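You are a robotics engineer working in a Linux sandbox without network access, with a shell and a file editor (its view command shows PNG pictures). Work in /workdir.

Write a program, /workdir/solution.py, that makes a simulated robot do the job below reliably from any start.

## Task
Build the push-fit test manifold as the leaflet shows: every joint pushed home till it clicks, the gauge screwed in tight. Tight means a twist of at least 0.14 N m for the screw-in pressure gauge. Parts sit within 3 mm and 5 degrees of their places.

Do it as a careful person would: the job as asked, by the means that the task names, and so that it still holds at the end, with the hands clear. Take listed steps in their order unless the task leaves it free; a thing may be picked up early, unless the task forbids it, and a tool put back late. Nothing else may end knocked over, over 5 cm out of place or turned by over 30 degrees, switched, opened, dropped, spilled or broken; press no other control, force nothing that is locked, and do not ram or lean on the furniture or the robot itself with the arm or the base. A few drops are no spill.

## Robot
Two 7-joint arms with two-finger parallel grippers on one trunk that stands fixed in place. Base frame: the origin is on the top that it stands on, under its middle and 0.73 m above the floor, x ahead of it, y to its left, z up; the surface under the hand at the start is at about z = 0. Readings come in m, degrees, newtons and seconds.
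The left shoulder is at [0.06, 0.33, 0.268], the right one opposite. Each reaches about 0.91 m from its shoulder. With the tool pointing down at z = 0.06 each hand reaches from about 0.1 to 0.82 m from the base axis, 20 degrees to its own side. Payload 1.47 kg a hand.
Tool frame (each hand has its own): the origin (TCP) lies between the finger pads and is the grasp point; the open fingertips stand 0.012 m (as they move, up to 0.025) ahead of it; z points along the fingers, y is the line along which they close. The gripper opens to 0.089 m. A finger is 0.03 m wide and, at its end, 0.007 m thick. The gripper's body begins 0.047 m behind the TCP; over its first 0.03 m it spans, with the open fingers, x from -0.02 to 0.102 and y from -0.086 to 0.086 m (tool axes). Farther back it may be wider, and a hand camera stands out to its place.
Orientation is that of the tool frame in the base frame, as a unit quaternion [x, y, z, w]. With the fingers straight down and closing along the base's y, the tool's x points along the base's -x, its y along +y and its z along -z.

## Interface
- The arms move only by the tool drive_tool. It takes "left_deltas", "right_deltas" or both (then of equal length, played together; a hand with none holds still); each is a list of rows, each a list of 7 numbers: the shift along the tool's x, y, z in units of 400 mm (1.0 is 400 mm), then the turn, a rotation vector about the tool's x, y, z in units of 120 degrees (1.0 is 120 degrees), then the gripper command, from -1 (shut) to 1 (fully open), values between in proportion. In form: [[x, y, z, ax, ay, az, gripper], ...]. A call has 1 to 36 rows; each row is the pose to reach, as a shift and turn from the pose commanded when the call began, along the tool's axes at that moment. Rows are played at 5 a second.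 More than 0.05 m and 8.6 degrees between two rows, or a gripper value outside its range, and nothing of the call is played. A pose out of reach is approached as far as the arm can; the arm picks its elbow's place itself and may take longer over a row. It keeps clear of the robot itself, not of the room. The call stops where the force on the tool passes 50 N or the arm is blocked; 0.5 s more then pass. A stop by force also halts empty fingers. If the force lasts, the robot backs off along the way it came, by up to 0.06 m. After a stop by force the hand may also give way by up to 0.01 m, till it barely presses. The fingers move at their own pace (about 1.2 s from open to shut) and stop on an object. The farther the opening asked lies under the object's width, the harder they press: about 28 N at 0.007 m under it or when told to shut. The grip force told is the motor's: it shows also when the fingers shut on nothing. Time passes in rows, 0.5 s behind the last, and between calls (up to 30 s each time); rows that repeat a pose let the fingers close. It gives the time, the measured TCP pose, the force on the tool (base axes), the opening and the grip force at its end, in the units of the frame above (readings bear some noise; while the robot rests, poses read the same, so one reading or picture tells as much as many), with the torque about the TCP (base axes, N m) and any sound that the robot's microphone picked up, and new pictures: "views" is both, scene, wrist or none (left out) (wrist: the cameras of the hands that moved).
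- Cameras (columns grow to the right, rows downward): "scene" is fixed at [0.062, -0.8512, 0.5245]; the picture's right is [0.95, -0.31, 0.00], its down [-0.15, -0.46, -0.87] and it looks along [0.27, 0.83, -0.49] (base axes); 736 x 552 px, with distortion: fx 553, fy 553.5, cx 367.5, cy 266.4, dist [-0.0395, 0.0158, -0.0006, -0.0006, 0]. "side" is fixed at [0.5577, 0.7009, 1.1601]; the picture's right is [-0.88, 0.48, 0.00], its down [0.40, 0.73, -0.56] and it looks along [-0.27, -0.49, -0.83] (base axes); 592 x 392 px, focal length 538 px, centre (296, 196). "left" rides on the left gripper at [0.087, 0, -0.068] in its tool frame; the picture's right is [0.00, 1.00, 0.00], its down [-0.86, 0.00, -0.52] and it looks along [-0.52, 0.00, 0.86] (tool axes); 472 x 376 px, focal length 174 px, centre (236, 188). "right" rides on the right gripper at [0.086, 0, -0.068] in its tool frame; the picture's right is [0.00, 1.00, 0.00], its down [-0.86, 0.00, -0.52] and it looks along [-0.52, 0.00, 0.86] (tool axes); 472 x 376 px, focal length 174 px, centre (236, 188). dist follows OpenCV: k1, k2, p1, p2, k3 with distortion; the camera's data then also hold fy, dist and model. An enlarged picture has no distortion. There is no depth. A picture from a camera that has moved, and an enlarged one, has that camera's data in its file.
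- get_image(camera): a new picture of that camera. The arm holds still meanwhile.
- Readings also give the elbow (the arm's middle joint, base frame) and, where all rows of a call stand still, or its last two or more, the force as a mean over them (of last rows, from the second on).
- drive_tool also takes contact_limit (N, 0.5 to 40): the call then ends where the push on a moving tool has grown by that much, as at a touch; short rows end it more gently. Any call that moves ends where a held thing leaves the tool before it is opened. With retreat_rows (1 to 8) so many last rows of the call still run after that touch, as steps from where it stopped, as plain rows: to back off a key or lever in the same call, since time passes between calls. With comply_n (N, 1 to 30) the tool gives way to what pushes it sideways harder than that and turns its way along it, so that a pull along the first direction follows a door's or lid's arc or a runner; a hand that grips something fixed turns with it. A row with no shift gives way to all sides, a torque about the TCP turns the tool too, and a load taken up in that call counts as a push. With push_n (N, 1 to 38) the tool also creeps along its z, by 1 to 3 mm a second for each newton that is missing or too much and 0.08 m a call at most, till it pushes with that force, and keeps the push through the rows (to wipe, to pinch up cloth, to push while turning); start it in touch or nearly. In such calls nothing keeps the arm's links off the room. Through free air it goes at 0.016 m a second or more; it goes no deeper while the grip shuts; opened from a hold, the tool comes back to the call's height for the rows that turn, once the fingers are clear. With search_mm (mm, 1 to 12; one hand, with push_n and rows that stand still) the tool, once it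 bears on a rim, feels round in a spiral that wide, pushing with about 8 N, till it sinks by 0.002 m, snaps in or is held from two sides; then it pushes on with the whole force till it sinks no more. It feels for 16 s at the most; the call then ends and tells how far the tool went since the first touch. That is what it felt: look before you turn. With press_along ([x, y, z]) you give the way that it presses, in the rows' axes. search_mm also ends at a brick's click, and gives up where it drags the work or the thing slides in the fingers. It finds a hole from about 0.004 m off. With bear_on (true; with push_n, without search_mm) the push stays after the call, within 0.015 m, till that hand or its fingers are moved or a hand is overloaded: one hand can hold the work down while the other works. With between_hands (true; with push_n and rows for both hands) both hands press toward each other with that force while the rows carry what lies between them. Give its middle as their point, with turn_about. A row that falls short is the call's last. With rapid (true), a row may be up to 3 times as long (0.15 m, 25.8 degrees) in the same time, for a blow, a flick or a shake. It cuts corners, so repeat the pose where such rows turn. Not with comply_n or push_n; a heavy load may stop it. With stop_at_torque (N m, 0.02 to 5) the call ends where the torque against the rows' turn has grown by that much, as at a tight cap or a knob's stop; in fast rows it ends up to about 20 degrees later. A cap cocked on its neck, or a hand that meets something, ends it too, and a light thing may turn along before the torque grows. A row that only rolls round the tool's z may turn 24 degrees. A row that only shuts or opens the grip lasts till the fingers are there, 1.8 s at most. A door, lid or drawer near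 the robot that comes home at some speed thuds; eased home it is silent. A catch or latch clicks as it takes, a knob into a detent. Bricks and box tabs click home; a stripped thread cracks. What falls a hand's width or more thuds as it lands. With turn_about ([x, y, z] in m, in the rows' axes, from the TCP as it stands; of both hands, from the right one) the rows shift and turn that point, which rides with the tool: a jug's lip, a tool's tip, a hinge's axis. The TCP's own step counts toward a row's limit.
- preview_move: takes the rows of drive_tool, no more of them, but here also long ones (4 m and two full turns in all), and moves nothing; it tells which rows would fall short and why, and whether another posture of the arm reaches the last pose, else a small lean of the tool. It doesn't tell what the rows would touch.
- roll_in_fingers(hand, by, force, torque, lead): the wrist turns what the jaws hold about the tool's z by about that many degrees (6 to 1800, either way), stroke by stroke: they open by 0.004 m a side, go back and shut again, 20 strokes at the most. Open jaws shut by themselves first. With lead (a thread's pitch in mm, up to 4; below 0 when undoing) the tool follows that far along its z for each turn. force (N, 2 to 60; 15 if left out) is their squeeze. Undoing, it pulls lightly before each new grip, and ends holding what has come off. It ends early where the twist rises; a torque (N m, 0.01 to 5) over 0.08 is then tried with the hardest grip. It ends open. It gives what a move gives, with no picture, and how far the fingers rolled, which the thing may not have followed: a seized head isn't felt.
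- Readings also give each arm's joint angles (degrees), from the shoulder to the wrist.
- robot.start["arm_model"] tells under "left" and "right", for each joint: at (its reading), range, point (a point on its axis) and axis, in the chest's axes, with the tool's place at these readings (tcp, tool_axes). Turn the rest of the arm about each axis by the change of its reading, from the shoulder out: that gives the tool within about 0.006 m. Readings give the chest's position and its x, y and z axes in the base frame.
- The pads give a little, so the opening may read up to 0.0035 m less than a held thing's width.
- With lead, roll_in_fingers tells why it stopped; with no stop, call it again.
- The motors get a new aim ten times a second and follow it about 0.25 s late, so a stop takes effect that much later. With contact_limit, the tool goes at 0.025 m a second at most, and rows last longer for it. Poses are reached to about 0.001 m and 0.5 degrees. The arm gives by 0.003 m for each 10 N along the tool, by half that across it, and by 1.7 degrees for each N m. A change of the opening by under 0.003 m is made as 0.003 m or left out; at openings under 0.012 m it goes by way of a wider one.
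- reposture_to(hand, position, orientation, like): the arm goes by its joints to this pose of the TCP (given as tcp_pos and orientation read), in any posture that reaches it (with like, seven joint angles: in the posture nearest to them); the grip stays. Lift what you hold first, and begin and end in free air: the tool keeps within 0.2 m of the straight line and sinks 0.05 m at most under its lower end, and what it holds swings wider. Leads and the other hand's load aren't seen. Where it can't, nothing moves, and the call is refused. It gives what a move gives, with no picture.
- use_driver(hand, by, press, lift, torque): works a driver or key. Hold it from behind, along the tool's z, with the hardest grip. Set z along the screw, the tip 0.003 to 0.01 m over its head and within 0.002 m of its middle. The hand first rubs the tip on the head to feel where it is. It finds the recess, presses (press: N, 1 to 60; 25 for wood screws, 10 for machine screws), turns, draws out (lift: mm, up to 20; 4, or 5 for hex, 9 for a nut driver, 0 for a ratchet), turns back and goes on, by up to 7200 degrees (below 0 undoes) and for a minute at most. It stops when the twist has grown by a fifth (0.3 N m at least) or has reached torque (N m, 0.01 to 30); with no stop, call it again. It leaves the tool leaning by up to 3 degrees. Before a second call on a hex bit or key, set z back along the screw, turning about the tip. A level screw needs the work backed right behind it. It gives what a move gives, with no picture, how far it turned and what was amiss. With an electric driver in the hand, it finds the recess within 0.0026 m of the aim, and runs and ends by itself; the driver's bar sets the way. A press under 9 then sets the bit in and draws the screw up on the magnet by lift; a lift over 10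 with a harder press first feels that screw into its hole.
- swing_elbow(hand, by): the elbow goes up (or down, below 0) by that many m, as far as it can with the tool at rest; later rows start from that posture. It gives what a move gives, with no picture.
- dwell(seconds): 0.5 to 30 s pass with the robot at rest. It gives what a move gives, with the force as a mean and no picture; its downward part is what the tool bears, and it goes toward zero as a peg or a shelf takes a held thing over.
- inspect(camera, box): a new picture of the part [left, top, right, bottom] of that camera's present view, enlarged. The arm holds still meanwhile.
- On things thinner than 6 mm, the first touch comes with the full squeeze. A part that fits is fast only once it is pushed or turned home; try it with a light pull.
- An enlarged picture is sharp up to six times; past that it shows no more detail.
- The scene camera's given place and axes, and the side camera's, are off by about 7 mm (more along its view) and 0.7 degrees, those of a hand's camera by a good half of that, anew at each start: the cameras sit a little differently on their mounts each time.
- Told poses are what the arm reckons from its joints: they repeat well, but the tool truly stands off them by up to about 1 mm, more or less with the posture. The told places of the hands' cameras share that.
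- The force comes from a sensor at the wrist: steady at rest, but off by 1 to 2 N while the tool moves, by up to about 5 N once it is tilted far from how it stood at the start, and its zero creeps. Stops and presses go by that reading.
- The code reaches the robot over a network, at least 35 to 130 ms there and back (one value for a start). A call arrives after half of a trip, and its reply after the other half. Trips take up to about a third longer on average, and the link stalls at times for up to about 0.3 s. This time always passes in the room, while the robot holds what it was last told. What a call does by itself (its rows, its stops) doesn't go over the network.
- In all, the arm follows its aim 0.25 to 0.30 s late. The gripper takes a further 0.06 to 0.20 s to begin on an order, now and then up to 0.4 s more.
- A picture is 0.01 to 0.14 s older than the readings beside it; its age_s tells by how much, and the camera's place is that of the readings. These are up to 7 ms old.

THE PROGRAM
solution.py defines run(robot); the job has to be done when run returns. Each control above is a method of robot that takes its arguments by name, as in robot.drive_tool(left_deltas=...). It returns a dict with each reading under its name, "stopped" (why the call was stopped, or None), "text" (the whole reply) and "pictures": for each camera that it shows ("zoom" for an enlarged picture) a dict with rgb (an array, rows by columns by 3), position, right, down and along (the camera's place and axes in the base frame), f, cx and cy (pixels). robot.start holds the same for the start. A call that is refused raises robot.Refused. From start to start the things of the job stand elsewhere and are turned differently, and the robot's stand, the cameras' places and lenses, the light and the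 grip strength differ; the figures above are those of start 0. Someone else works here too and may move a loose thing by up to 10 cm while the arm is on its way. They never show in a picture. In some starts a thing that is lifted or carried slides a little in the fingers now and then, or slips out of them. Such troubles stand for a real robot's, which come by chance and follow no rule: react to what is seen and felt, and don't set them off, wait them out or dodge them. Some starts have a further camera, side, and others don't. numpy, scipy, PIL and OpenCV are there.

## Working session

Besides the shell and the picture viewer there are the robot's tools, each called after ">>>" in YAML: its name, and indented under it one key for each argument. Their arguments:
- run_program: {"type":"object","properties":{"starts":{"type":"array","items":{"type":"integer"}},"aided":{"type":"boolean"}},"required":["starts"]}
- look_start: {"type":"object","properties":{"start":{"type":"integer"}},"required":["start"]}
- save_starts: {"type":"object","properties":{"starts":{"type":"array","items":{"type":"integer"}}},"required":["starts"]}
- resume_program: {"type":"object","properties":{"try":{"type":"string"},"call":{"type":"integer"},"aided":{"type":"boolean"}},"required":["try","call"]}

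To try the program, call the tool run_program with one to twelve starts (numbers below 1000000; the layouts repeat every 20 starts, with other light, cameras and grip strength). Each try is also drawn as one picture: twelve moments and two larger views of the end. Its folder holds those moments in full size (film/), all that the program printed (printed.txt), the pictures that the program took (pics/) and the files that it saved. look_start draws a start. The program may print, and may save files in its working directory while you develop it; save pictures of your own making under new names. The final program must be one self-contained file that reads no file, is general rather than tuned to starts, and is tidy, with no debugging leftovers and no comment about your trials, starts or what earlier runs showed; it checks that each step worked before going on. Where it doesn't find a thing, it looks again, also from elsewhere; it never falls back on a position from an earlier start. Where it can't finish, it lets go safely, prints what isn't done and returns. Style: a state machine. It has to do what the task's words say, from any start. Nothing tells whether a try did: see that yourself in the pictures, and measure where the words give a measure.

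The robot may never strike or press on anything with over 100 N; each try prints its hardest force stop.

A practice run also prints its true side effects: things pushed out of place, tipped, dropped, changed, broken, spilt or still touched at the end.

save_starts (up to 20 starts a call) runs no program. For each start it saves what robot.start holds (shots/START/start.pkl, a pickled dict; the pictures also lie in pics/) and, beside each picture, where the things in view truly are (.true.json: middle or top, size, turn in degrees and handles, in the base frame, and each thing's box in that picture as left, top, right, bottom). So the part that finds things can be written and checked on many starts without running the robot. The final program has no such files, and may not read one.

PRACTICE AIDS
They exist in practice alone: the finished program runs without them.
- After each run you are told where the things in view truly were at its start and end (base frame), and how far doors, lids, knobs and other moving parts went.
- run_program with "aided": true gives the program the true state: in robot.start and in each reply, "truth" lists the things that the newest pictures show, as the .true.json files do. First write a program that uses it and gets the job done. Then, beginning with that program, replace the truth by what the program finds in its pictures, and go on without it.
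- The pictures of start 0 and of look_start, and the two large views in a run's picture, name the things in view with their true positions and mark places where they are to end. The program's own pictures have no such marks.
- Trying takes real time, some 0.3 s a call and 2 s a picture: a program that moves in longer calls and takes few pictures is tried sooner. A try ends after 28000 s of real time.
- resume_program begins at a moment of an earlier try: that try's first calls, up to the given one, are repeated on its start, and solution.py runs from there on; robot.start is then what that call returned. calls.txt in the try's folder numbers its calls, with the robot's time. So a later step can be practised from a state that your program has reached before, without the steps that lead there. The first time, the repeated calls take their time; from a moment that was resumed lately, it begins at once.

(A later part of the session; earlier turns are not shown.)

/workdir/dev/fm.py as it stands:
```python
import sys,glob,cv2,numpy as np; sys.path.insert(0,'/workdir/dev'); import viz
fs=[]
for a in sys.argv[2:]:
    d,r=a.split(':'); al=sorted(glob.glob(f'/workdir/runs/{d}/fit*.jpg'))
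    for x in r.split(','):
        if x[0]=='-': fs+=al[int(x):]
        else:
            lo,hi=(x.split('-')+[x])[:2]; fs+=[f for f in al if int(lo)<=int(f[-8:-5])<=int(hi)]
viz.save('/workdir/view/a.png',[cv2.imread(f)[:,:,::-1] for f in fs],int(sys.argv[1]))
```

View /workdir/view/a.png

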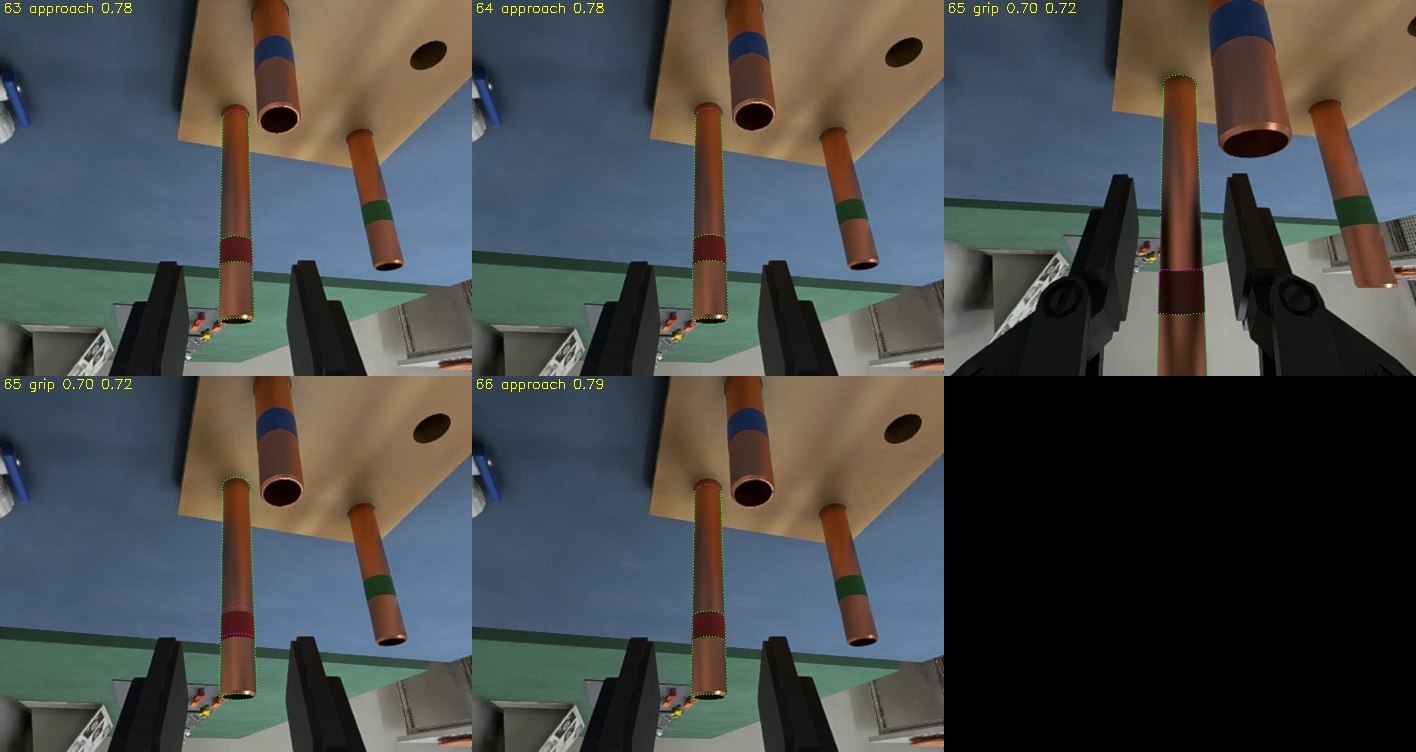

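```bash
cd /workdir; cat src/40_vision.py
```

```text
# ---------------------------------------------------------------------------
# Seeing: colours, painting the shapes into a picture, matching and fitting
# ---------------------------------------------------------------------------

# Each colour's shades: mean and spread of (log red/green, log blue/green, log brightness) after white balance.
SHADES = (('table',  (-0.18, 0.20, 4.50), (0.045, 0.045, 0.45)),
          ('white',  (0.00, 0.00, 5.10), (0.035, 0.035, 0.35)),
          ('grey',   (-0.03, 0.045, 4.60), (0.025, 0.025, 0.30)),
          ('black',  (0.00, 0.01, 3.50), (0.06, 0.06, 0.42)),
          ('wood',   (0.24, -0.37, 4.65), (0.04, 0.06, 0.32)),
          ('copper', (0.47, -0.28, 4.40), (0.09, 0.09, 0.40)),
          ('copper', (0.62, -0.60, 4.15), (0.12, 0.22, 0.30)),
          ('copper', (0.26, -0.15, 5.10), (0.10, 0.07, 0.25)),
          ('brass',  (0.17, -0.52, 4.30), (0.05, 0.09, 0.40)),
          ('brass',  (0.10, -0.40, 5.10), (0.04, 0.12, 0.25)),
          ('red',    (1.02, -0.03, 4.20), (0.17, 0.08, 0.35)),
          ('green',  (-0.53, -0.50, 4.10), (0.15, 0.14, 0.40)),
          ('blue',   (-0.34, 0.53, 4.30), (0.09, 0.09, 0.40)),
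          ('blue',   (-0.08, 0.38, 4.10), (0.10, 0.09, 0.30)),
          ('yellow', (0.16, -1.20, 4.60), (0.05, 0.28, 0.40)),
          ('bore',   (0.90, -0.08, 2.70), (0.30, 0.14, 0.35)),
          ('bore',   (0.35, -0.42, 3.25), (0.08, 0.10, 0.40)))
NAMES = list(dict.fromkeys(name for name, _, _ in SHADES)) + ['chrome', 'hidden']
AKIN = {'table': {'black': 0.7, 'grey': 0.7}, 'white': {'grey': 0.7}, 'grey': {'white': 0.5, 'black': 0.5},
        'black': {'grey': 0.3, 'bore': 0.7}, 'wood': {'brass': 0.6, 'copper': 0.3, 'bore': 0.5},
        'copper': {'wood': 0.25, 'red': 0.3, 'white': 0.2}, 'brass': {'yellow': 0.7, 'wood': 0.6},
        'yellow': {'brass': 0.5}, 'blue': {'table': 0.15}, 'bore': {'black': 0.9, 'copper': 0.4, 'red': 0.6},
        'chrome': {'white': 0.9, 'grey': 0.9, 'black': 0.9, 'table': 0.4, 'wood': 0.4}}


def tones(rgb):
    """(log red/green, log blue/green, log brightness) of each pixel."""
    red, green, blue = cv2.split(np.log(np.asarray(rgb, np.float32) + 8))
    return cv2.merge([red - green, blue - green, (red + green + blue) / 3])


@dataclass
class Lens:
    """What has been learned about one camera."""
    correction: np.ndarray = field(default_factory=lambda: np.eye(4))
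    white: np.ndarray = field(default_factory=lambda: np.zeros(3, np.float32))
    table: np.ndarray = field(default_factory=lambda: np.array(SHADES[0][1]))

    def balance(self, rgb, pixels):
        """From the pixels of a wide picture that show the bench: white is its pale things, the table the rest."""
        seen = tones(cv2.blur(rgb, (3, 3)))
        middle = seen.shape[1] // 2
        housing = np.median(seen[-30:-4, middle - 45:middle + 45], axis=(0, 1))
        bench = seen[pixels[:, 1], pixels[:, 0]]
        tinted = bench[np.linalg.norm(bench[:, :2] - housing[:2], axis=1) > 0.12]
        trials = tinted[::1 + len(tinted) // 200]
        alike = np.linalg.norm(tinted[:, :2] - trials[:, None, :2], axis=-1) < 0.07
        table = np.median(tinted[alike[alike.sum(1).argmax()]], 0)
        pale = bench[(np.linalg.norm(bench[:, :2] - housing[:2], axis=1) < 0.12) & (bench[:, 2] > table[2] + 0.35)]
        self.white[:2] = (np.median(pale, 0) if len(pale) > 200 else housing)[:2]
        self.table[:2] = (table - self.white)[:2]


class View:
    """A picture with its camera. Pixel coordinates count from the first pixel's middle."""

    def __init__(self, tone, told, lens, focal, centre, scenery=(), swivel=np.eye(4)):
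        self.tone, self.told, self.lens, self.swivel = tone, told, lens, swivel
        self.focal, self.centre, self.scenery = focal, np.asarray(centre, float), list(scenery)
        self._shares = None

    @classmethod
    def of(cls, picture, lens, scenery=()):
        told = frame(picture['position'], np.transpose([picture[axis] for axis in ('right', 'down', 'along')]))
        return cls(tones(picture['rgb']) - lens.white, told, lens, picture['f'],
                   (picture['cx'] - 0.5, picture['cy'] - 0.5), scenery)

    @property
    def pose(self):
        return self.told @ self.lens.correction @ self.swivel

    @property
    def size(self):
        return np.array(self.tone.shape[1::-1])

    def project(self, points):
        local = carry(inverse(self.pose), points)
        return self.centre + self.focal * local[..., :2] / np.maximum(local[..., 2:], 1e-3)

    def shows(self, point, border=0):
        pixel = self.project(point)
        return bool(((pixel >= border) & (pixel < self.size - border)).all())

    def at_height(self, pixel, height):
        """Where the pixel's ray meets the level plane."""
        pose = self.pose
        ray = pose[:3, :3] @ np.r_[(pixel - self.centre) / self.focal, 1]
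        return pose[:3, 3] + ray * (height - pose[2, 3]) / min(ray[2], -0.05)

    def grain(self, point):
        """Metres per pixel at the point."""
        return carry(inverse(self.pose), point)[2] / self.focal

    def facing(self, point, half, grain):
        """The part of this view round a point, as a camera turned toward it would show it."""
        toward = carry(inverse(self.told @ self.lens.correction), point)
        right = unit(np.cross((0, 1, 0), toward))
        swivel = frame(axes=np.transpose([right, np.cross(unit(toward), right), unit(toward)]))
        focal, middle = np.linalg.norm(toward) / grain, int(half / grain)
        inner = np.array([[self.focal, 0, self.centre[0]], [0, self.focal, self.centre[1]], [0, 0, 1]])
        outer = np.array([[focal, 0, middle], [0, focal, middle], [0, 0, 1]])
        warp = inner @ (inverse(self.swivel) @ swivel)[:3, :3] @ np.linalg.inv(outer)
        blur = max(1, int(round(grain / self.grain(point))))
        tone = cv2.warpPerspective(cv2.blur(self.tone, (blur | 1, blur | 1)), warp, (2 * middle + 1,) * 2,
                                   flags=cv2.INTER_LINEAR | cv2.WARP_INVERSE_MAP, borderValue=(0, 0, -9))
        return View(tone, self.told, self.lens, focal, (middle, middle), self.scenery, swivel)

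    def valid(self):
        return self.tone[..., 2] > 1.5

    def shares(self):
        """For each of NAMES, how well each pixel passes for that colour, from 0 to 1."""
        if self._shares is None:
            smooth = cv2.GaussianBlur(self.tone, (0, 0), 0.7)
            odds = dict.fromkeys(NAMES, 0)
            for name, mean, spread in SHADES:
                apart = (smooth - np.float32(self.lens.table if name == 'table' else mean)) / np.float32(spread)
                odds[name] += (1 + (apart * apart).sum(-1) / 6) ** -4.5 / float(np.prod(spread)) ** 0.7
            total = sum(odds.values()) + 0.02
            self._shares = np.array([
                (odds[name] + sum(share * odds[other] for other, share in AKIN.get(name, {}).items())) / total
                for name in NAMES], np.float32)
        return self._shares


def paint(view, bodies):
    """Paints the bodies from far to near. Gives each pixel's index into the strokes (-1: none), and the
    strokes as (body, piece, the outline's corners in the body's frame, the same in pixels)."""
    camera, strokes = inverse(view.pose), []
    for body in bodies:
        to_camera = camera @ body.pose
        for piece in body.pieces:
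            corners = np.maximum(piece.corners, (-1, -1, body.sunk)) if body.sunk else piece.corners
            local = carry(to_camera, corners)
            ahead = local[:, 2] > 0.01
            if not ahead.any():
                continue
            distance = np.linalg.norm(local.mean(0))
            if not ahead.all():
                front, back = local[ahead, None], local[None, ~ahead]
                cuts = front + (back - front) * (front[..., 2:] - 0.01) / (front[..., 2:] - back[..., 2:])
                local = np.vstack([local[ahead], cuts.reshape(-1, 3)])
                corners = carry(inverse(to_camera), local)
            pixels = view.centre + view.focal * local[:, :2] / local[:, 2:]
            if (pixels.max(0) < 0).any() or (pixels.min(0) > view.size).any():
                continue
            hull = cv2.convexHull(pixels.astype(np.float32), returnPoints=False)[:, 0]
            strokes.append(((body.front, piece.layer, -distance), (body, piece, corners[hull], pixels[hull])))
    strokes = [stroke for _, stroke in sorted(strokes, key=lambda entry: entry[0])]
    canvas = np.full(view.tone.shape[:2], -1, np.int16)
    for index, (_, _, _, pixels) in enumerate(strokes):
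        cv2.fillConvexPoly(canvas, np.round(np.clip(pixels, -3e4, 3e4) * 8).astype(np.int32), index, shift=3)
    return canvas, strokes


def colour_numbers(strokes):
    """Each stroke's place in NAMES; the last entry stands for the bare table."""
    return np.array([NAMES.index(piece.colour) for _, piece, _, _ in strokes] + [0])


def unexplained(view, known, slack):
    """How far each pixel differs from what the known bodies, give or take the slack in pixels, would show.
    Also: which pixels can be seen at all."""
    canvas, strokes = paint(view, list(known) + view.scenery)
    expected, shares = colour_numbers(strokes)[canvas], view.shares()
    disc = cv2.getStructuringElement(cv2.MORPH_ELLIPSE, (2 * max(1, int(round(slack))) + 1,) * 2)
    explained = np.zeros(canvas.shape, np.float32)
    for number in np.unique(expected):
        nearby = cv2.dilate((expected == number).astype(np.uint8), disc)
        explained += nearby * (1 if NAMES[number] == 'hidden' else shares[number])
    covered = np.array([body.front > 0 for body, _, _, _ in strokes] + [False])[canvas]
    visible = view.valid() & ~covered & (expected != NAMES.index('hidden'))
    return np.clip(1 - explained, 0, 1) * visible, visible


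def blobs(view, colour, known, least_area, height):
    """Places at the given height where a patch of the colour shows that the known bodies do not explain."""
    middle = view.at_height(view.size / 2, height)
    strange, _ = unexplained(view, known, 0.003 / view.grain(middle))
    mask = (strange * view.shares()[NAMES.index(colour)] > 0.4).astype(np.uint8)
    mask = cv2.morphologyEx(mask, cv2.MORPH_OPEN, np.ones((3, 3), np.uint8))
    _, _, stats, centres = cv2.connectedComponentsWithStats(mask)
    found = []
    for area, centre in zip(stats[1:, cv2.CC_STAT_AREA], centres[1:]):
        place = view.at_height(centre, height)
        if area * view.grain(place) ** 2 > least_area:
            found.append((area * view.grain(place) ** 2, place))
    return [place for _, place in ranked(found)]


def match(view, body, guesses, known, window, grain):
    """Slides each guessed pose of the body over the view by up to the window.
    Gives (score, pose) for each guess; a score of 1 is a perfect likeness."""
    corners = np.vstack([piece.corners for piece in body.pieces if piece.colour != 'hidden'])
    local_middle = (corners.min(0) + corners.max(0)) / 2
    middles = np.array([carry(guess, local_middle) for guess in guesses])
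    half = np.linalg.norm(corners - local_middle, axis=1).max() + np.ptp(middles, axis=0).max() + 5 * grain
    wide = view.facing(middles.mean(0), half + window, grain)
    steps = int(window / grain)
    inner = wide.tone[steps:wide.size[1] - steps, steps:wide.size[0] - steps]
    narrow = View(inner, wide.told, wide.lens, wide.focal, wide.centre - steps, swivel=wide.swivel)
    strange, visible = unexplained(wide, known, max(1.0, 0.002 / grain))
    shares = wide.shares()
    own = sorted({NAMES.index(piece.colour) for piece in body.pieces} - {NAMES.index('hidden')})
    gains = {number: (shares[number] * (1.2 + 0.8 * strange) - 1) * visible for number in own}
    alike = sum(shares[number] for number in own if NAMES[number] not in ('black', 'chrome', 'bore'))
    overflow = -np.clip(alike, 0.4, 1) * strange
    results = []
    for guess, middle in zip(guesses, middles):
        canvas, strokes = paint(narrow, [Body(body.name, body.pieces, [], pose=guess, sunk=body.sunk)])
        painted = np.where(canvas >= 0, colour_numbers(strokes)[canvas], -1)
        shown = ((painted >= 0) & (painted != NAMES.index('hidden'))).astype(np.uint8)
        rim = cv2.dilate(shown, np.ones((9, 9), np.uint8)) * (1 - cv2.dilate((canvas >= 0).astype(np.uint8), None))
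        total, weights = 1.5 * likeness(overflow, rim), 0
        scores = 0
        for number in own:
            area = painted == number
            if area.any():
                weights += np.sqrt(area.sum())
                scores = scores + np.sqrt(area.sum()) * likeness(gains[number], area)
        total = total + scores / max(weights, 1)
        row, column = np.unravel_index(total.argmax(), total.shape)
        moved = wide.at_height(wide.project(middle) + (column - steps, row - steps), middle[2]) - middle
        results.append((float(total.max()), shift(*moved) @ guess))
    return results


def best(entries):
    """The entry with the highest score, which comes first in each."""
    return max(entries, key=lambda entry: entry[0])


def ranked(entries):
    return sorted(entries, key=lambda entry: -entry[0])


def likeness(gain, area):
    """The mean gain under the area, for each way of laying the area on it."""
    return cv2.matchTemplate(np.float32(gain), np.float32(area), cv2.TM_CCORR) / max(area.sum(), 1)


class Outline:
    """Points on a body's visible edges in one view, and the edges that the picture has across each."""

    def __init__(self, view, body, others, reach):
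        self.view, self.body = view, body
        canvas, strokes = paint(view, [body] + [other for other in others if other is not body] + view.scenery)
        numbers = colour_numbers(strokes)
        points, normals, owners = [np.zeros((0, 3))], [np.zeros((0, 2))], [np.zeros(0, int)]
        for index, (owner, piece, corners, pixels) in enumerate(strokes):
            if owner is not body or piece.colour == 'hidden' or len(pixels) < 3:
                continue
            sides = np.roll(pixels, -1, 0) - pixels
            lengths = np.linalg.norm(sides, axis=1)
            ends = np.cumsum(lengths)
            along = np.arange(1.0, ends[-1], max(3.0, ends[-1] / 250))
            side = np.searchsorted(ends, along)
            share = (1 - (ends[side] - along) / lengths[side])[:, None]
            points.append(corners[side] + share * (np.roll(corners, -1, 0) - corners)[side])
            normals.append(unit(sides[side]) @ [[0, -1], [1, 0]])
            owners.append(np.full(len(side), index))
        points, normals, owners = np.vstack(points), np.vstack(normals), np.concatenate(owners)
        pixels = view.project(carry(body.pose, points))
        inside = ((pixels > 4) & (pixels < view.size - 5)).all(1)
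        points, normals, owners, pixels = points[inside], normals[inside], owners[inside], pixels[inside]
        within, beyond = (canvas[tuple(np.round(pixels + offset * normals).astype(int).T[::-1])] for offset in (-1.3, 2.2))
        same_body = np.array([owner is body for owner, _, _, _ in strokes] + [False])[beyond]
        keep = (within == owners) & (beyond < owners) & ~(same_body & (numbers[beyond] == numbers[owners]))
        keep &= view.valid()[tuple(np.round(pixels).astype(int).T[::-1])]
        self.points, self.normals, self.pixels, self.start = points[keep], normals[keep], pixels[keep], body.pose
        self.outer, self.swell = ~same_body[keep], 0.0      # blur and shading make a body look thicker or thinner
        self.coaxial = np.array([piece.coaxial for _, piece, _, _ in strokes], bool)[owners[keep], None]
        self.grain = view.grain(carry(body.pose, self.points).mean(0)) if keep.any() else 1.0
        self.offsets, self.evidence = self.edges(numbers[owners[keep]], numbers[beyond[keep]], reach)

    def edges(self, colours, backgrounds, reach):
        """Along each normal: where the picture changes, and how much that looks like the change expected."""
        reach = int(reach / self.grain) + 4
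        steps = np.arange(-reach - 3, reach + 4, dtype=np.float32)
        if not len(colours):
            return np.zeros((0, 1)), np.zeros((0, 1))
        lines = self.pixels[:, None] + steps[:, None] * self.normals[:, None]
        across = self.normals[:, None] @ [[0, 1], [-1, 0]]

        def sample(image, rows=slice(None)):
            return sum(cv2.remap(image, np.float32(lines[rows] + side * across[rows]), None, cv2.INTER_LINEAR,
                                 borderMode=cv2.BORDER_REPLICATE) for side in (-1.2, 0, 1.2)) / 3

        tone = sample(self.view.tone)
        level = np.exp(tone[..., 2:] - 4.6)
        values = np.concatenate([1.5 * tone[..., :2] * level, level], -1)
        change = np.linalg.norm(values[:, 2:] - values[:, :-2], axis=-1) / 2
        before, here, after = change[:, 1:-3], change[:, 2:-2], change[:, 3:-1]
        peak = (here > before) & (here >= after) & (tone[:, 3:-3, 2] > 1.5)
        offsets = steps[3:-3] + np.where(peak, 0.5 * (after - before) / np.maximum(2 * here - before - after, 1e-6), 0)
        own, behind = np.zeros((2,) + tone.shape[:2])
        for share, numbers in ((own, colours), (behind, backgrounds)):
            for number in np.unique(numbers):
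                share[numbers == number] = sample(self.view.shares()[number], numbers == number)
        ending = own[:, 1:-5] * (1 - own[:, 5:-1]) * (0.4 + 0.6 * behind[:, 5:-1])
        return offsets, peak * here ** 2 / (here ** 2 + 0.03 ** 2) * (0.15 + 0.85 * ending)

    def travel(self):
        """How far each point has gone along its normal, in pixels, since the outline was taken."""
        pose = self.body.pose
        points = np.where(self.coaxial, carry(rolled_like(pose, self.start), self.points), carry(pose, self.points))
        return ((self.view.project(points) - self.pixels) * self.normals).sum(1) + self.outer * self.swell / self.grain

    def pull(self, width):
        """For each point the way to the edges within about the width, in metres, and how sure that is."""
        apart = (self.offsets - self.travel()[:, None]) * self.grain
        weights = self.evidence * np.exp(-0.5 * (apart / max(width, 0.7 * self.grain)) ** 2)
        total = weights.sum(1)
        return (weights * apart).sum(1) / np.maximum(total, 1e-9), total / (total + 0.12)


class Unknown:
    """A pose to be fitted: it may shift (mm) and turn (degrees) by about the given amounts in the anchor's axes."""

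    def __init__(self, owner, attribute, shifts, turns, anchor=np.eye(4)):
        self.owner, self.attribute, self.anchor = owner, attribute, anchor
        self.base = inverse(anchor) @ getattr(owner, attribute)
        self.spread = np.r_[np.broadcast_to(shifts, 3) * MM, np.radians(np.broadcast_to(turns, 3))]

    def put(self, amounts):
        setattr(self.owner, self.attribute, self.anchor @ nudge(amounts * self.spread) @ self.base)


def fit(pairs, unknowns, others, widths):
    """Moves the unknowns till the bodies' edges lie on those in the views; pairs are (view, body).
    The widths (mm) narrow the search step by step. Gives each pair's share of edge points that found an edge."""
    amounts = np.zeros(6 * len(unknowns) + len(pairs))

    def travel(values):
        for unknown, row in zip(unknowns, values[len(pairs):].reshape(-1, 6)):
            unknown.put(row)
        for outline, value in zip(outlines, values):
            outline.swell = value * max(0.1 * MM, 0.5 * outline.grain)
        return np.concatenate([outline.travel() * outline.grain for outline in outlines])

    for width in np.multiply(widths, MM):
        outlines = [Outline(view, body, others, 2.5 * width) for view, body in pairs]
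        slopes = np.array([travel(amounts + 0.01 * probe) for probe in np.eye(len(amounts))])
        slopes = (slopes - travel(amounts)) / 0.01
        # Neighbouring edge points err alike, so each outline counts as a few dozen measurements.
        trust = np.concatenate([np.full(len(outline.points), 30 / max(len(outline.points), 60)
                                        / max(0.25 * width, 0.6 * outline.grain, 0.15 * MM) ** 2)
                                for outline in outlines])
        for _ in range(6):
            ways, sure = (np.concatenate(parts) for parts in zip(*(outline.pull(width) for outline in outlines)))
            weighted = slopes * (sure * trust)
            amounts = amounts + np.linalg.solve(weighted @ slopes.T + np.eye(len(amounts)), weighted @ ways - amounts)
            travel(amounts)
    return [float(outline.pull(0.35 * MM)[1].sum() / max(len(outline.points), 20)) for outline in outlines]
```

```bash
cd /workdir; sed -n '/DROP blue/,$p' runs/026_start80/log.txt | grep -v '^[0-9]* \(drive\|repos\)' | sed 's/  */ /g' | cut -c1-200 | head -30; echo; grep -n -B48 -A3 'does not go in' runs/026_start91/log.txt | sed 's/  */ /g; s/the force on the tool changed.*/TOUCH/' | cut -c1-170
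```

```text
 DROP blue pipe
!! setback the blue pipe slipped out
== recover blue pipe call 224
== search blue pipe call 225
 pin_down blue pipe [329. 360. 30.] True [328.1 358.9 29.6] [-0.05 1. -0. ]
== approach blue pipe call 235
 fit 35 blue pipe support 0.81 moved [-0.3 -1.7 -3.9] [-2. -0.1 -0.2] at [330.4 321.7 25.8] lean 92.2
 resemblance 0.52 approach
 fit 36 blue pipe support 0.64 moved [-0.1 -0.2 1.2] [1.5 0.1 0. ] at [326.8 396.4 24.2] lean 89.3
 resemblance -0.18 approach
!! setback no way to take the blue pipe
== recover blue pipe call 239
== search blue pipe call 240
 pin_down blue pipe [329. 359. 30.] True [329. 359.5 29.6] [-0.05 1. -0. ]
== approach blue pipe call 247
 fit 37 blue pipe support 0.81 moved [ 0.3 -1.8 -3.6] [-2. -0.1 -0.1] at [330.2 322.1 26. ] lean 92.0
 resemblance 0.51 approach
 fit 38 blue pipe support 0.65 moved [-0. -0.2 1.2] [1.4 0.1 0. ] at [326.5 396.8 24.5] lean 89.4
 resemblance -0.18 approach
!! setback no way to take the blue pipe
== recover blue pipe call 251
== search blue pipe call 251
 pin_down blue pipe [329. 359. 30.] True [328.9 359.6 29.6] [-0.05 1. -0. ]
== approach blue pipe call 258
 fit 39 blue pipe support 0.81 moved [-0.1 -1.7 -3.4] [-2.2 -0.1 -0.1] at [330.6 321.6 26.2] lean 92.3
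 resemblance 0.51 approach
 fit 40 blue pipe support 0.65 moved [ 0. -0.2 1.4] [1.7 0.1 0. ] at [326.9 396.3 24.6] lean 89.4
 resemblance -0.16 approach
!! setback no way to take the blue pipe
== recover blue pipe call 262

433- in_tool [-0.5 0.8 36.6] [ 0.006 0.002 -1. ]
434- fit 59 gauge support 0.64 moved [ 0. -0.3 0.2] [ 0.1 -0.3 0.2] at [215.6 -1.2 218.9] lean 0.5
435-268 repos r 0 t 503.7 [ 284.3 -120.3 293.7] F [ 0.1 -0.4 1.1] T [-0.26 -0.06 -0.12] w 0.0397 0.1 [ 2 -21 0 143 53 98 49] 
436-269 drive r 1 t 504.5 [ 284.5 -120.3 293.9] F [ 0.2 -0.3 1.2] T [-0.28 -0.05 -0.09] w 0.0397 0.1 
437-== align gauge call 269
438- fit 60 gauge fitting support 0.77 moved [ 0.3 -0.5 -0.4] [0. 0. 0.] at [215.6 -0.8 161.6] lean 0.0
439- fit 60 gauge fitting support 0.54 moved [ 0.3 -0.5 -0.4] [0. 0. 0.] at [215.6 -0.8 161.6] lean 0.0
440- in_tool [ 0.4 1.3 35.3] [ 0.002 -0. -1. ]
441- fit 61 gauge support 0.48 moved [ 0.9 -0.2 1.2] [-0. -0.3 -1.7] at [216.5 -1.4 220.1] lean 0.8
442- in_tool [ 0.4 1.3 35.3] [ 0.002 -0. -1. ]
443- fit 61 gauge support 0.42 moved [ 0.9 -0.2 1.2] [-0. -0.3 -1.7] at [216.5 -1.4 220.1] lean 0.8
444-272 drive l 2 t 507.2 [215. 0.3 246.2] F [ 0.5 0.7 -0.9] T [-0.09 0.08 0.01] w 0.0496 27.6 
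445- end-mouth [0.2 0.1 8.3] aimed [ 0. -0. 8.] lean 0.2
446- fit 62 gauge fitting support 0.81 moved [ 0.4 -0.4 -0.6] [0. 0. 0.] at [215.7 -0.8 161.4] lean 0.0
447- fit 62 gauge fitting support 0.56 moved [ 0.4 -0.4 -0.6] [0. 0. 0.] at [215.7 -0.8 161.4] lean 0.0
448- in_tool [ 0.6 1.9 34.7] [ 0.008 -0.012 -1. ]
449- fit 63 gauge support 0.49 moved [ 0.4 -0.5 0.7] [-0.7 0.2 3.7] at [216.1 -1.2 211.5] lean 0.6
450- in_tool [ 0.6 1.9 34.7] [ 0.008 -0.012 -1. ]
451- fit 63 gauge support 0.55 moved [ 0.4 -0.5 0.7] [-0.7 0.2 3.7] at [216.1 -1.2 211.5] lean 0.6
452-== seat gauge call 274
453-275 drive l 2 t 510.0 [215. 0.3 240.7] F [ 0.5 0.7 -1. ] T [-0.09 0.08 0.01] w 0.0496 27.4 
454- end-mouth [ 0.4 -0.2 3.6] aimed [ 0. -0. 3.] lean 0.2
455-276 drive l 10 {'contact_limit': 9} t 512.7 [215.3 -0.3 235.2] F [0.4 0.4 4.8] T [-0.31 0.17 -0.01] w 0.0496 27.9 
456- end-mouth [ 0.8 -1. -1.9] aimed [ 0. -0. -6.] lean 0.4
457-277 drive l 2 t 513.7 [215.9 0.6 239.7] F [ 0.4 1. -1.1] T [-0.13 0.07 0. ] w 0.0496 27.3 
458- end-mouth [1.5 0.4 2.6] aimed [ 1.5 -0. 3. ] lean 0.3
459-278 drive l 10 {'contact_limit': 9} t 516.7 [215.7 -0.2 235.5] F [-0.7 1.6 0.3] T [-0.2 0.07 -0.01] w 0.0496 27.3 stopped in row 10 (left hand): TOUCH
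460- end-mouth [ 1.3 -0.6 -1.6] aimed [ 1.5 -0. -6. ] lean 0.1
461-279 drive l 2 t 517.7 [215.9 2.3 240.7] F [ 0.4 0.8 -0.7] T [-0.12 0.06 0.01] w 0.0496 27.5 
462- end-mouth [1.5 1.9 3.6] aimed [0.8 1.3 3. ] lean 0.1
463-280 drive l 10 {'contact_limit': 9} t 520.4 [215.4 0.2 235.8] F [ 0.2 -0.8 6.8] T [-0.13 0.07 -0.02] w 0.0496 27.1 
464- end-mouth [ 1. -0.4 -1.3] aimed [ 0.8 1.3 -6. ] lean 0.3
465-281 drive l 2 t 521.4 [214.1 1.8 239.8] F [ 2.3 -1.3 -0.2] T [-0.13 0.01 0.01] w 0.0493 27.8 
466- end-mouth [-0.3 1.4 2.7] aimed [-0.8 1.3 3. ] lean 0.1
467-282 drive l 10 {'contact_limit': 9} t 524.0 [215. 0.6 235.6] F [ 1.5 -1. 6.8] T [-0.09 0.02 0. ] w 0.0493 27.4 
468- end-mouth [ 0.6 0. -1.5] aimed [-0.8 1.3 -6. ] lean 0.3
469-283 drive l 2 t 525.1 [213.7 0.9 240.1] F [ 1.8 -0.2 0.1] T [-0.14 -0.06 0. ] w 0.0493 27.3 
470- end-mouth [-0.7 0.5 3. ] aimed [-1.5 -0. 3. ] lean 0.1
471-284 drive l 10 {'contact_limit': 9} t 527.7 [214.4 -0.1 235.6] F [2.4 1.7 7.7] T [-0.01 0.06 0. ] w 0.0493 27.7 
472- end-mouth [-0.1 -0.5 -1.5] aimed [-1.5 -0. -6. ] lean 0.1
473-285 drive l 2 t 528.7 [214. 0.1 238. ] F [ 3. -0.5 -2.1] T [-0.12 -0.08 0. ] w 0.0493 27.2 
474- end-mouth [-0.4 -0.2 0.9] aimed [-0.8 -1.3 3. ] lean 0.2
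475-286 drive l 10 {'contact_limit': 9} t 531.5 [214.9 -0.4 235.8] F [0.9 1.2 0.5] T [-0.09 0.03 0. ] w 0.0493 26.8 stopped in row 10 (left hand): TOUCH
476- end-mouth [ 0.4 -0.8 -1.3] aimed [-0.8 -1.3 -6. ] lean 0.1
477-287 drive l 2 t 532.5 [213.8 -1.4 239.8] F [ 0.2 0.6 -0.6] T [-0.03 0.01 0. ] w 0.0493 27.4 
478- end-mouth [-0.7 -1.7 2.7] aimed [ 0.8 -1.3 3. ] lean 0.2
479-288 drive l 10 {'contact_limit': 9} t 535.3 [214.9 -0.6 235.8] F [0.9 1.4 0.2] T [-0.05 0.04 0.01] w 0.0493 27.6 stopped in row 10 (left hand): TOUCH
480- end-mouth [ 0.5 -0.9 -1.3] aimed [ 0.8 -1.3 -6. ] lean 0.1
481:!! setback the gauge does not go in
482-== recover gauge call 288
483-289 drive r 1 t 536.1 [ 284.5 -120.3 293.9] F [ 0.3 -0.3 1.1] T [-0.26 -0.04 -0.07] w 0.0397 0.0 
484-290 drive l 3 t 537.4 [214.3 -0.9 254.4] F [ 0.3 0.5 -1. ] T [-0.06 0.05 0.01] w 0.0493 27.6 
```

```bash
cd /workdir; for f in runs/02[3-6]*/log.txt; do awk -v f=$f '/^== seat gauge call/{s=1;n=0;next} /^==/{if(s)print f,last,lz; s=0} s&&/contact_limit/{lz=$0} s&&/end-mouth/{last=$0}' $f | sed 's/  */ /g; s/the force on the tool changed.*/TOUCH/; s/runs.//; s/.log.txt//; s/{.*}//' | cut -c1-170; done; grep -h -A4 "^== seat gauge call" runs/026_start91/log.txt | tail -5 | cut -c1-150; grep -h "in_tool" runs/026_start91/log.txt | sed -n '30,48p'
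```

```text
023_start61 end-mouth [-0.8 0. -3.7] aimed [ 0. 0. -6.] lean 0.2 242 drive r 10  t 372.1 [320.1 -3.1 243.8] F [-1.6 -1.7 3.7] T [-0.13 0.09 0.04] w 0.0493 27.4 
023_start62 end-mouth [ 0.1 0.7 -3.6] aimed [ 0. -0. -6.] lean 0.1 224 drive r 10  t 337.6 [265.1 -0.7 235.1] F [-0.7 -1. 4.8] T [-0.12 0.02 0. ] w 0.0496 28.1 
023_start64 end-mouth [-0.5 -0.2 -4.2] aimed [ 0. -0. -6.] lean 0.2 274 drive l 10  t 374.3 [214.3 -0.5 234.9] F [0.1 0.1 2.5] T [ 0.18 0.23 -0.01] w 0.0496 27.0 
023_start67 end-mouth [-0.1 -0.3 -3.7] aimed [ 0. 0. -6.] lean 0.2 216 drive r 10  t 314.9 [264.4 -50.1 235.5] F [-0.4 -1.3 4.2] T [-0.2 0.16 0.01] w 0.0496 27.7 
025_start61 end-mouth [ 0.2 0.3 -3.9] aimed [ 0. -0. -6.] lean 0.3 219 drive r 10  t 336.4 [320.7 -2.9 243. ] F [-0.9 -1.6 3.8] T [-0.02 0.09 0.03] w 0.0493 26.9 
025_start62 end-mouth [-0.3 -0.1 -4.3] aimed [ 0. -0. -6.] lean 0.1 352 drive r 10  t 527.7 [264.1 0.1 235. ] F [ 0. -0.1 3.5] T [0. 0.11 0. ] w 0.0496 27.4 
025_start64 end-mouth [-0.1 -0.4 -4.1] aimed [ 0. -0. -6.] lean 0.3 215 drive l 10  t 320.6 [214.7 -1. 235.5] F [-0.4 0.7 4.1] T [ 0.08 0.12 -0.02] w 0.0493 27.6 
025_start67 end-mouth [ 0.3 0.1 -3.5] aimed [ 0. 0. -6.] lean 0.1 215 drive r 10  t 310.1 [264.4 -49.5 235.1] F [-0.6 -1.4 4. ] T [-0.18 0.21 0.01] w 0.0496 27.4 
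025_start69 end-mouth [-0.1 0.3 -4.1] aimed [ 0. 0. -6.] lean 0.3 237 drive l 10  t 358.3 [315.2 0.2 235.1] F [-0.9 0.9 3.7] T [0.2 0.17 0.01] w 0.0497 27.5 
025_start72 end-mouth [-0.5 -0.1 -4. ] aimed [ 0. 0. -6.] lean 0.2 263 drive l 10  t 374.4 [213.7 99. 235.5] F [-1.4 2.1 4.5] T [0.02 0.08 0.01] w 0.0497 26.6 
026_start86 end-mouth [-0.2 0.4 -4.5] aimed [ 0. 0. -6.] lean 0.3 2951 drive l 10  t 4719.7 [215. 0.2 235.3] F [-1.4 0. 2.3] T [ 0.14 -0.01 -0.02] w 0.0493 28.0 
026_start91 end-mouth [ 0.5 -0.9 -1.3] aimed [ 0.8 -1.3 -6. ] lean 0.1 288 drive l 10  t 535.3 [214.9 -0.6 235.8] F [0.9 1.4 0.2] T [-0.05 0.04 0.01] w 0.0493 27.6 stoppe
026_start91 end-mouth [ 0.2 -0.5 -3.7] aimed [ 0. -0. -6.] lean 0.3 306 drive l 10  t 559.0 [215.3 -0.2 236. ] F [-0.5 0.5 2.3] T [-0.05 0.1 0. ] w 0.0493 27.2 
026_start95 end-mouth [ 0.4 0.1 -3.8] aimed [ 0. 0. -6.] lean 0.1 281 drive r 10  t 518.2 [314. 100.3 235.4] F [-0.7 -0.2 4.3] T [-0.14 0.05 0. ] w 0.0496 27.7 
== seat gauge call 304
305 drive l 2  t 556.4 [215.5   0.1 242.9] F [ 0.4  0.4 -0.9] T [-0.04  0.06  0.  ] w 0.0493 27.3   
      end-mouth [ 0.5 -0.1  3.2] aimed [ 0. -0.  3.] lean 0.3
306 drive l 10 {'contact_limit': 9} t 559.0 [215.3  -0.2 236. ] F [-0.5  0.5  2.3] T [-0.05  0.1   0.  ] w 0.0493 27.2   
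      end-mouth [ 0.2 -0.5 -3.7] aimed [ 0. -0. -6.] lean 0.3
   in_tool [-0.5  0.8 36.6] [ 0.006  0.002 -1.   ]
   in_tool [ 0.4  1.3 35.3] [ 0.002 -0.    -1.   ]
   in_tool [ 0.4  1.3 35.3] [ 0.002 -0.    -1.   ]
   in_tool [ 0.6  1.9 34.7] [ 0.008 -0.012 -1.   ]
   in_tool [ 0.6  1.9 34.7] [ 0.008 -0.012 -1.   ]
   in_tool [ 1.   1.2 35.5] [ 0.029 -0.011 -1.   ]
   in_tool [ 1.   1.2 35.5] [ 0.024 -0.01  -1.   ]
   in_tool [ 0.3  1.7 36.3] [ 0.003 -0.018 -1.   ]
   in_tool [ 0.3  1.7 36.3] [ 0.003 -0.018 -1.   ]
   in_tool [-0.6  1.4 37.3] [ 0.017 -0.013 -1.   ]
   in_tool [-0.6  1.4 37.3] [ 0.017 -0.013 -1.   ]
   in_tool [ 1.1 -0.3 23.7] [-0.723  0.008 -0.691]
   in_tool [ 1.3 -0.4 24. ] [-0.725  0.014 -0.689]
   in_tool [-0.5  0.1 25.7] [-0.709  0.005 -0.705]
   in_tool [-0.5  0.1 25.7] [-0.709  0.005 -0.705]
   in_tool [-1.   0.3 26.1] [-0.707 -0.001 -0.707]
   in_tool [-1.   0.3 26.1] [-0.707 -0.001 -0.707]
   in_tool [ 9.4 -0.2 23.2] [-0.965  0.006 -0.262]
   in_tool [10.   0.8 24.2] [-0.965  0.01  -0.264]
```

```bash
cd /workdir; python dev/fm.py 4 026_start91:59,61,63,65,67
```

```text
(no output)
```

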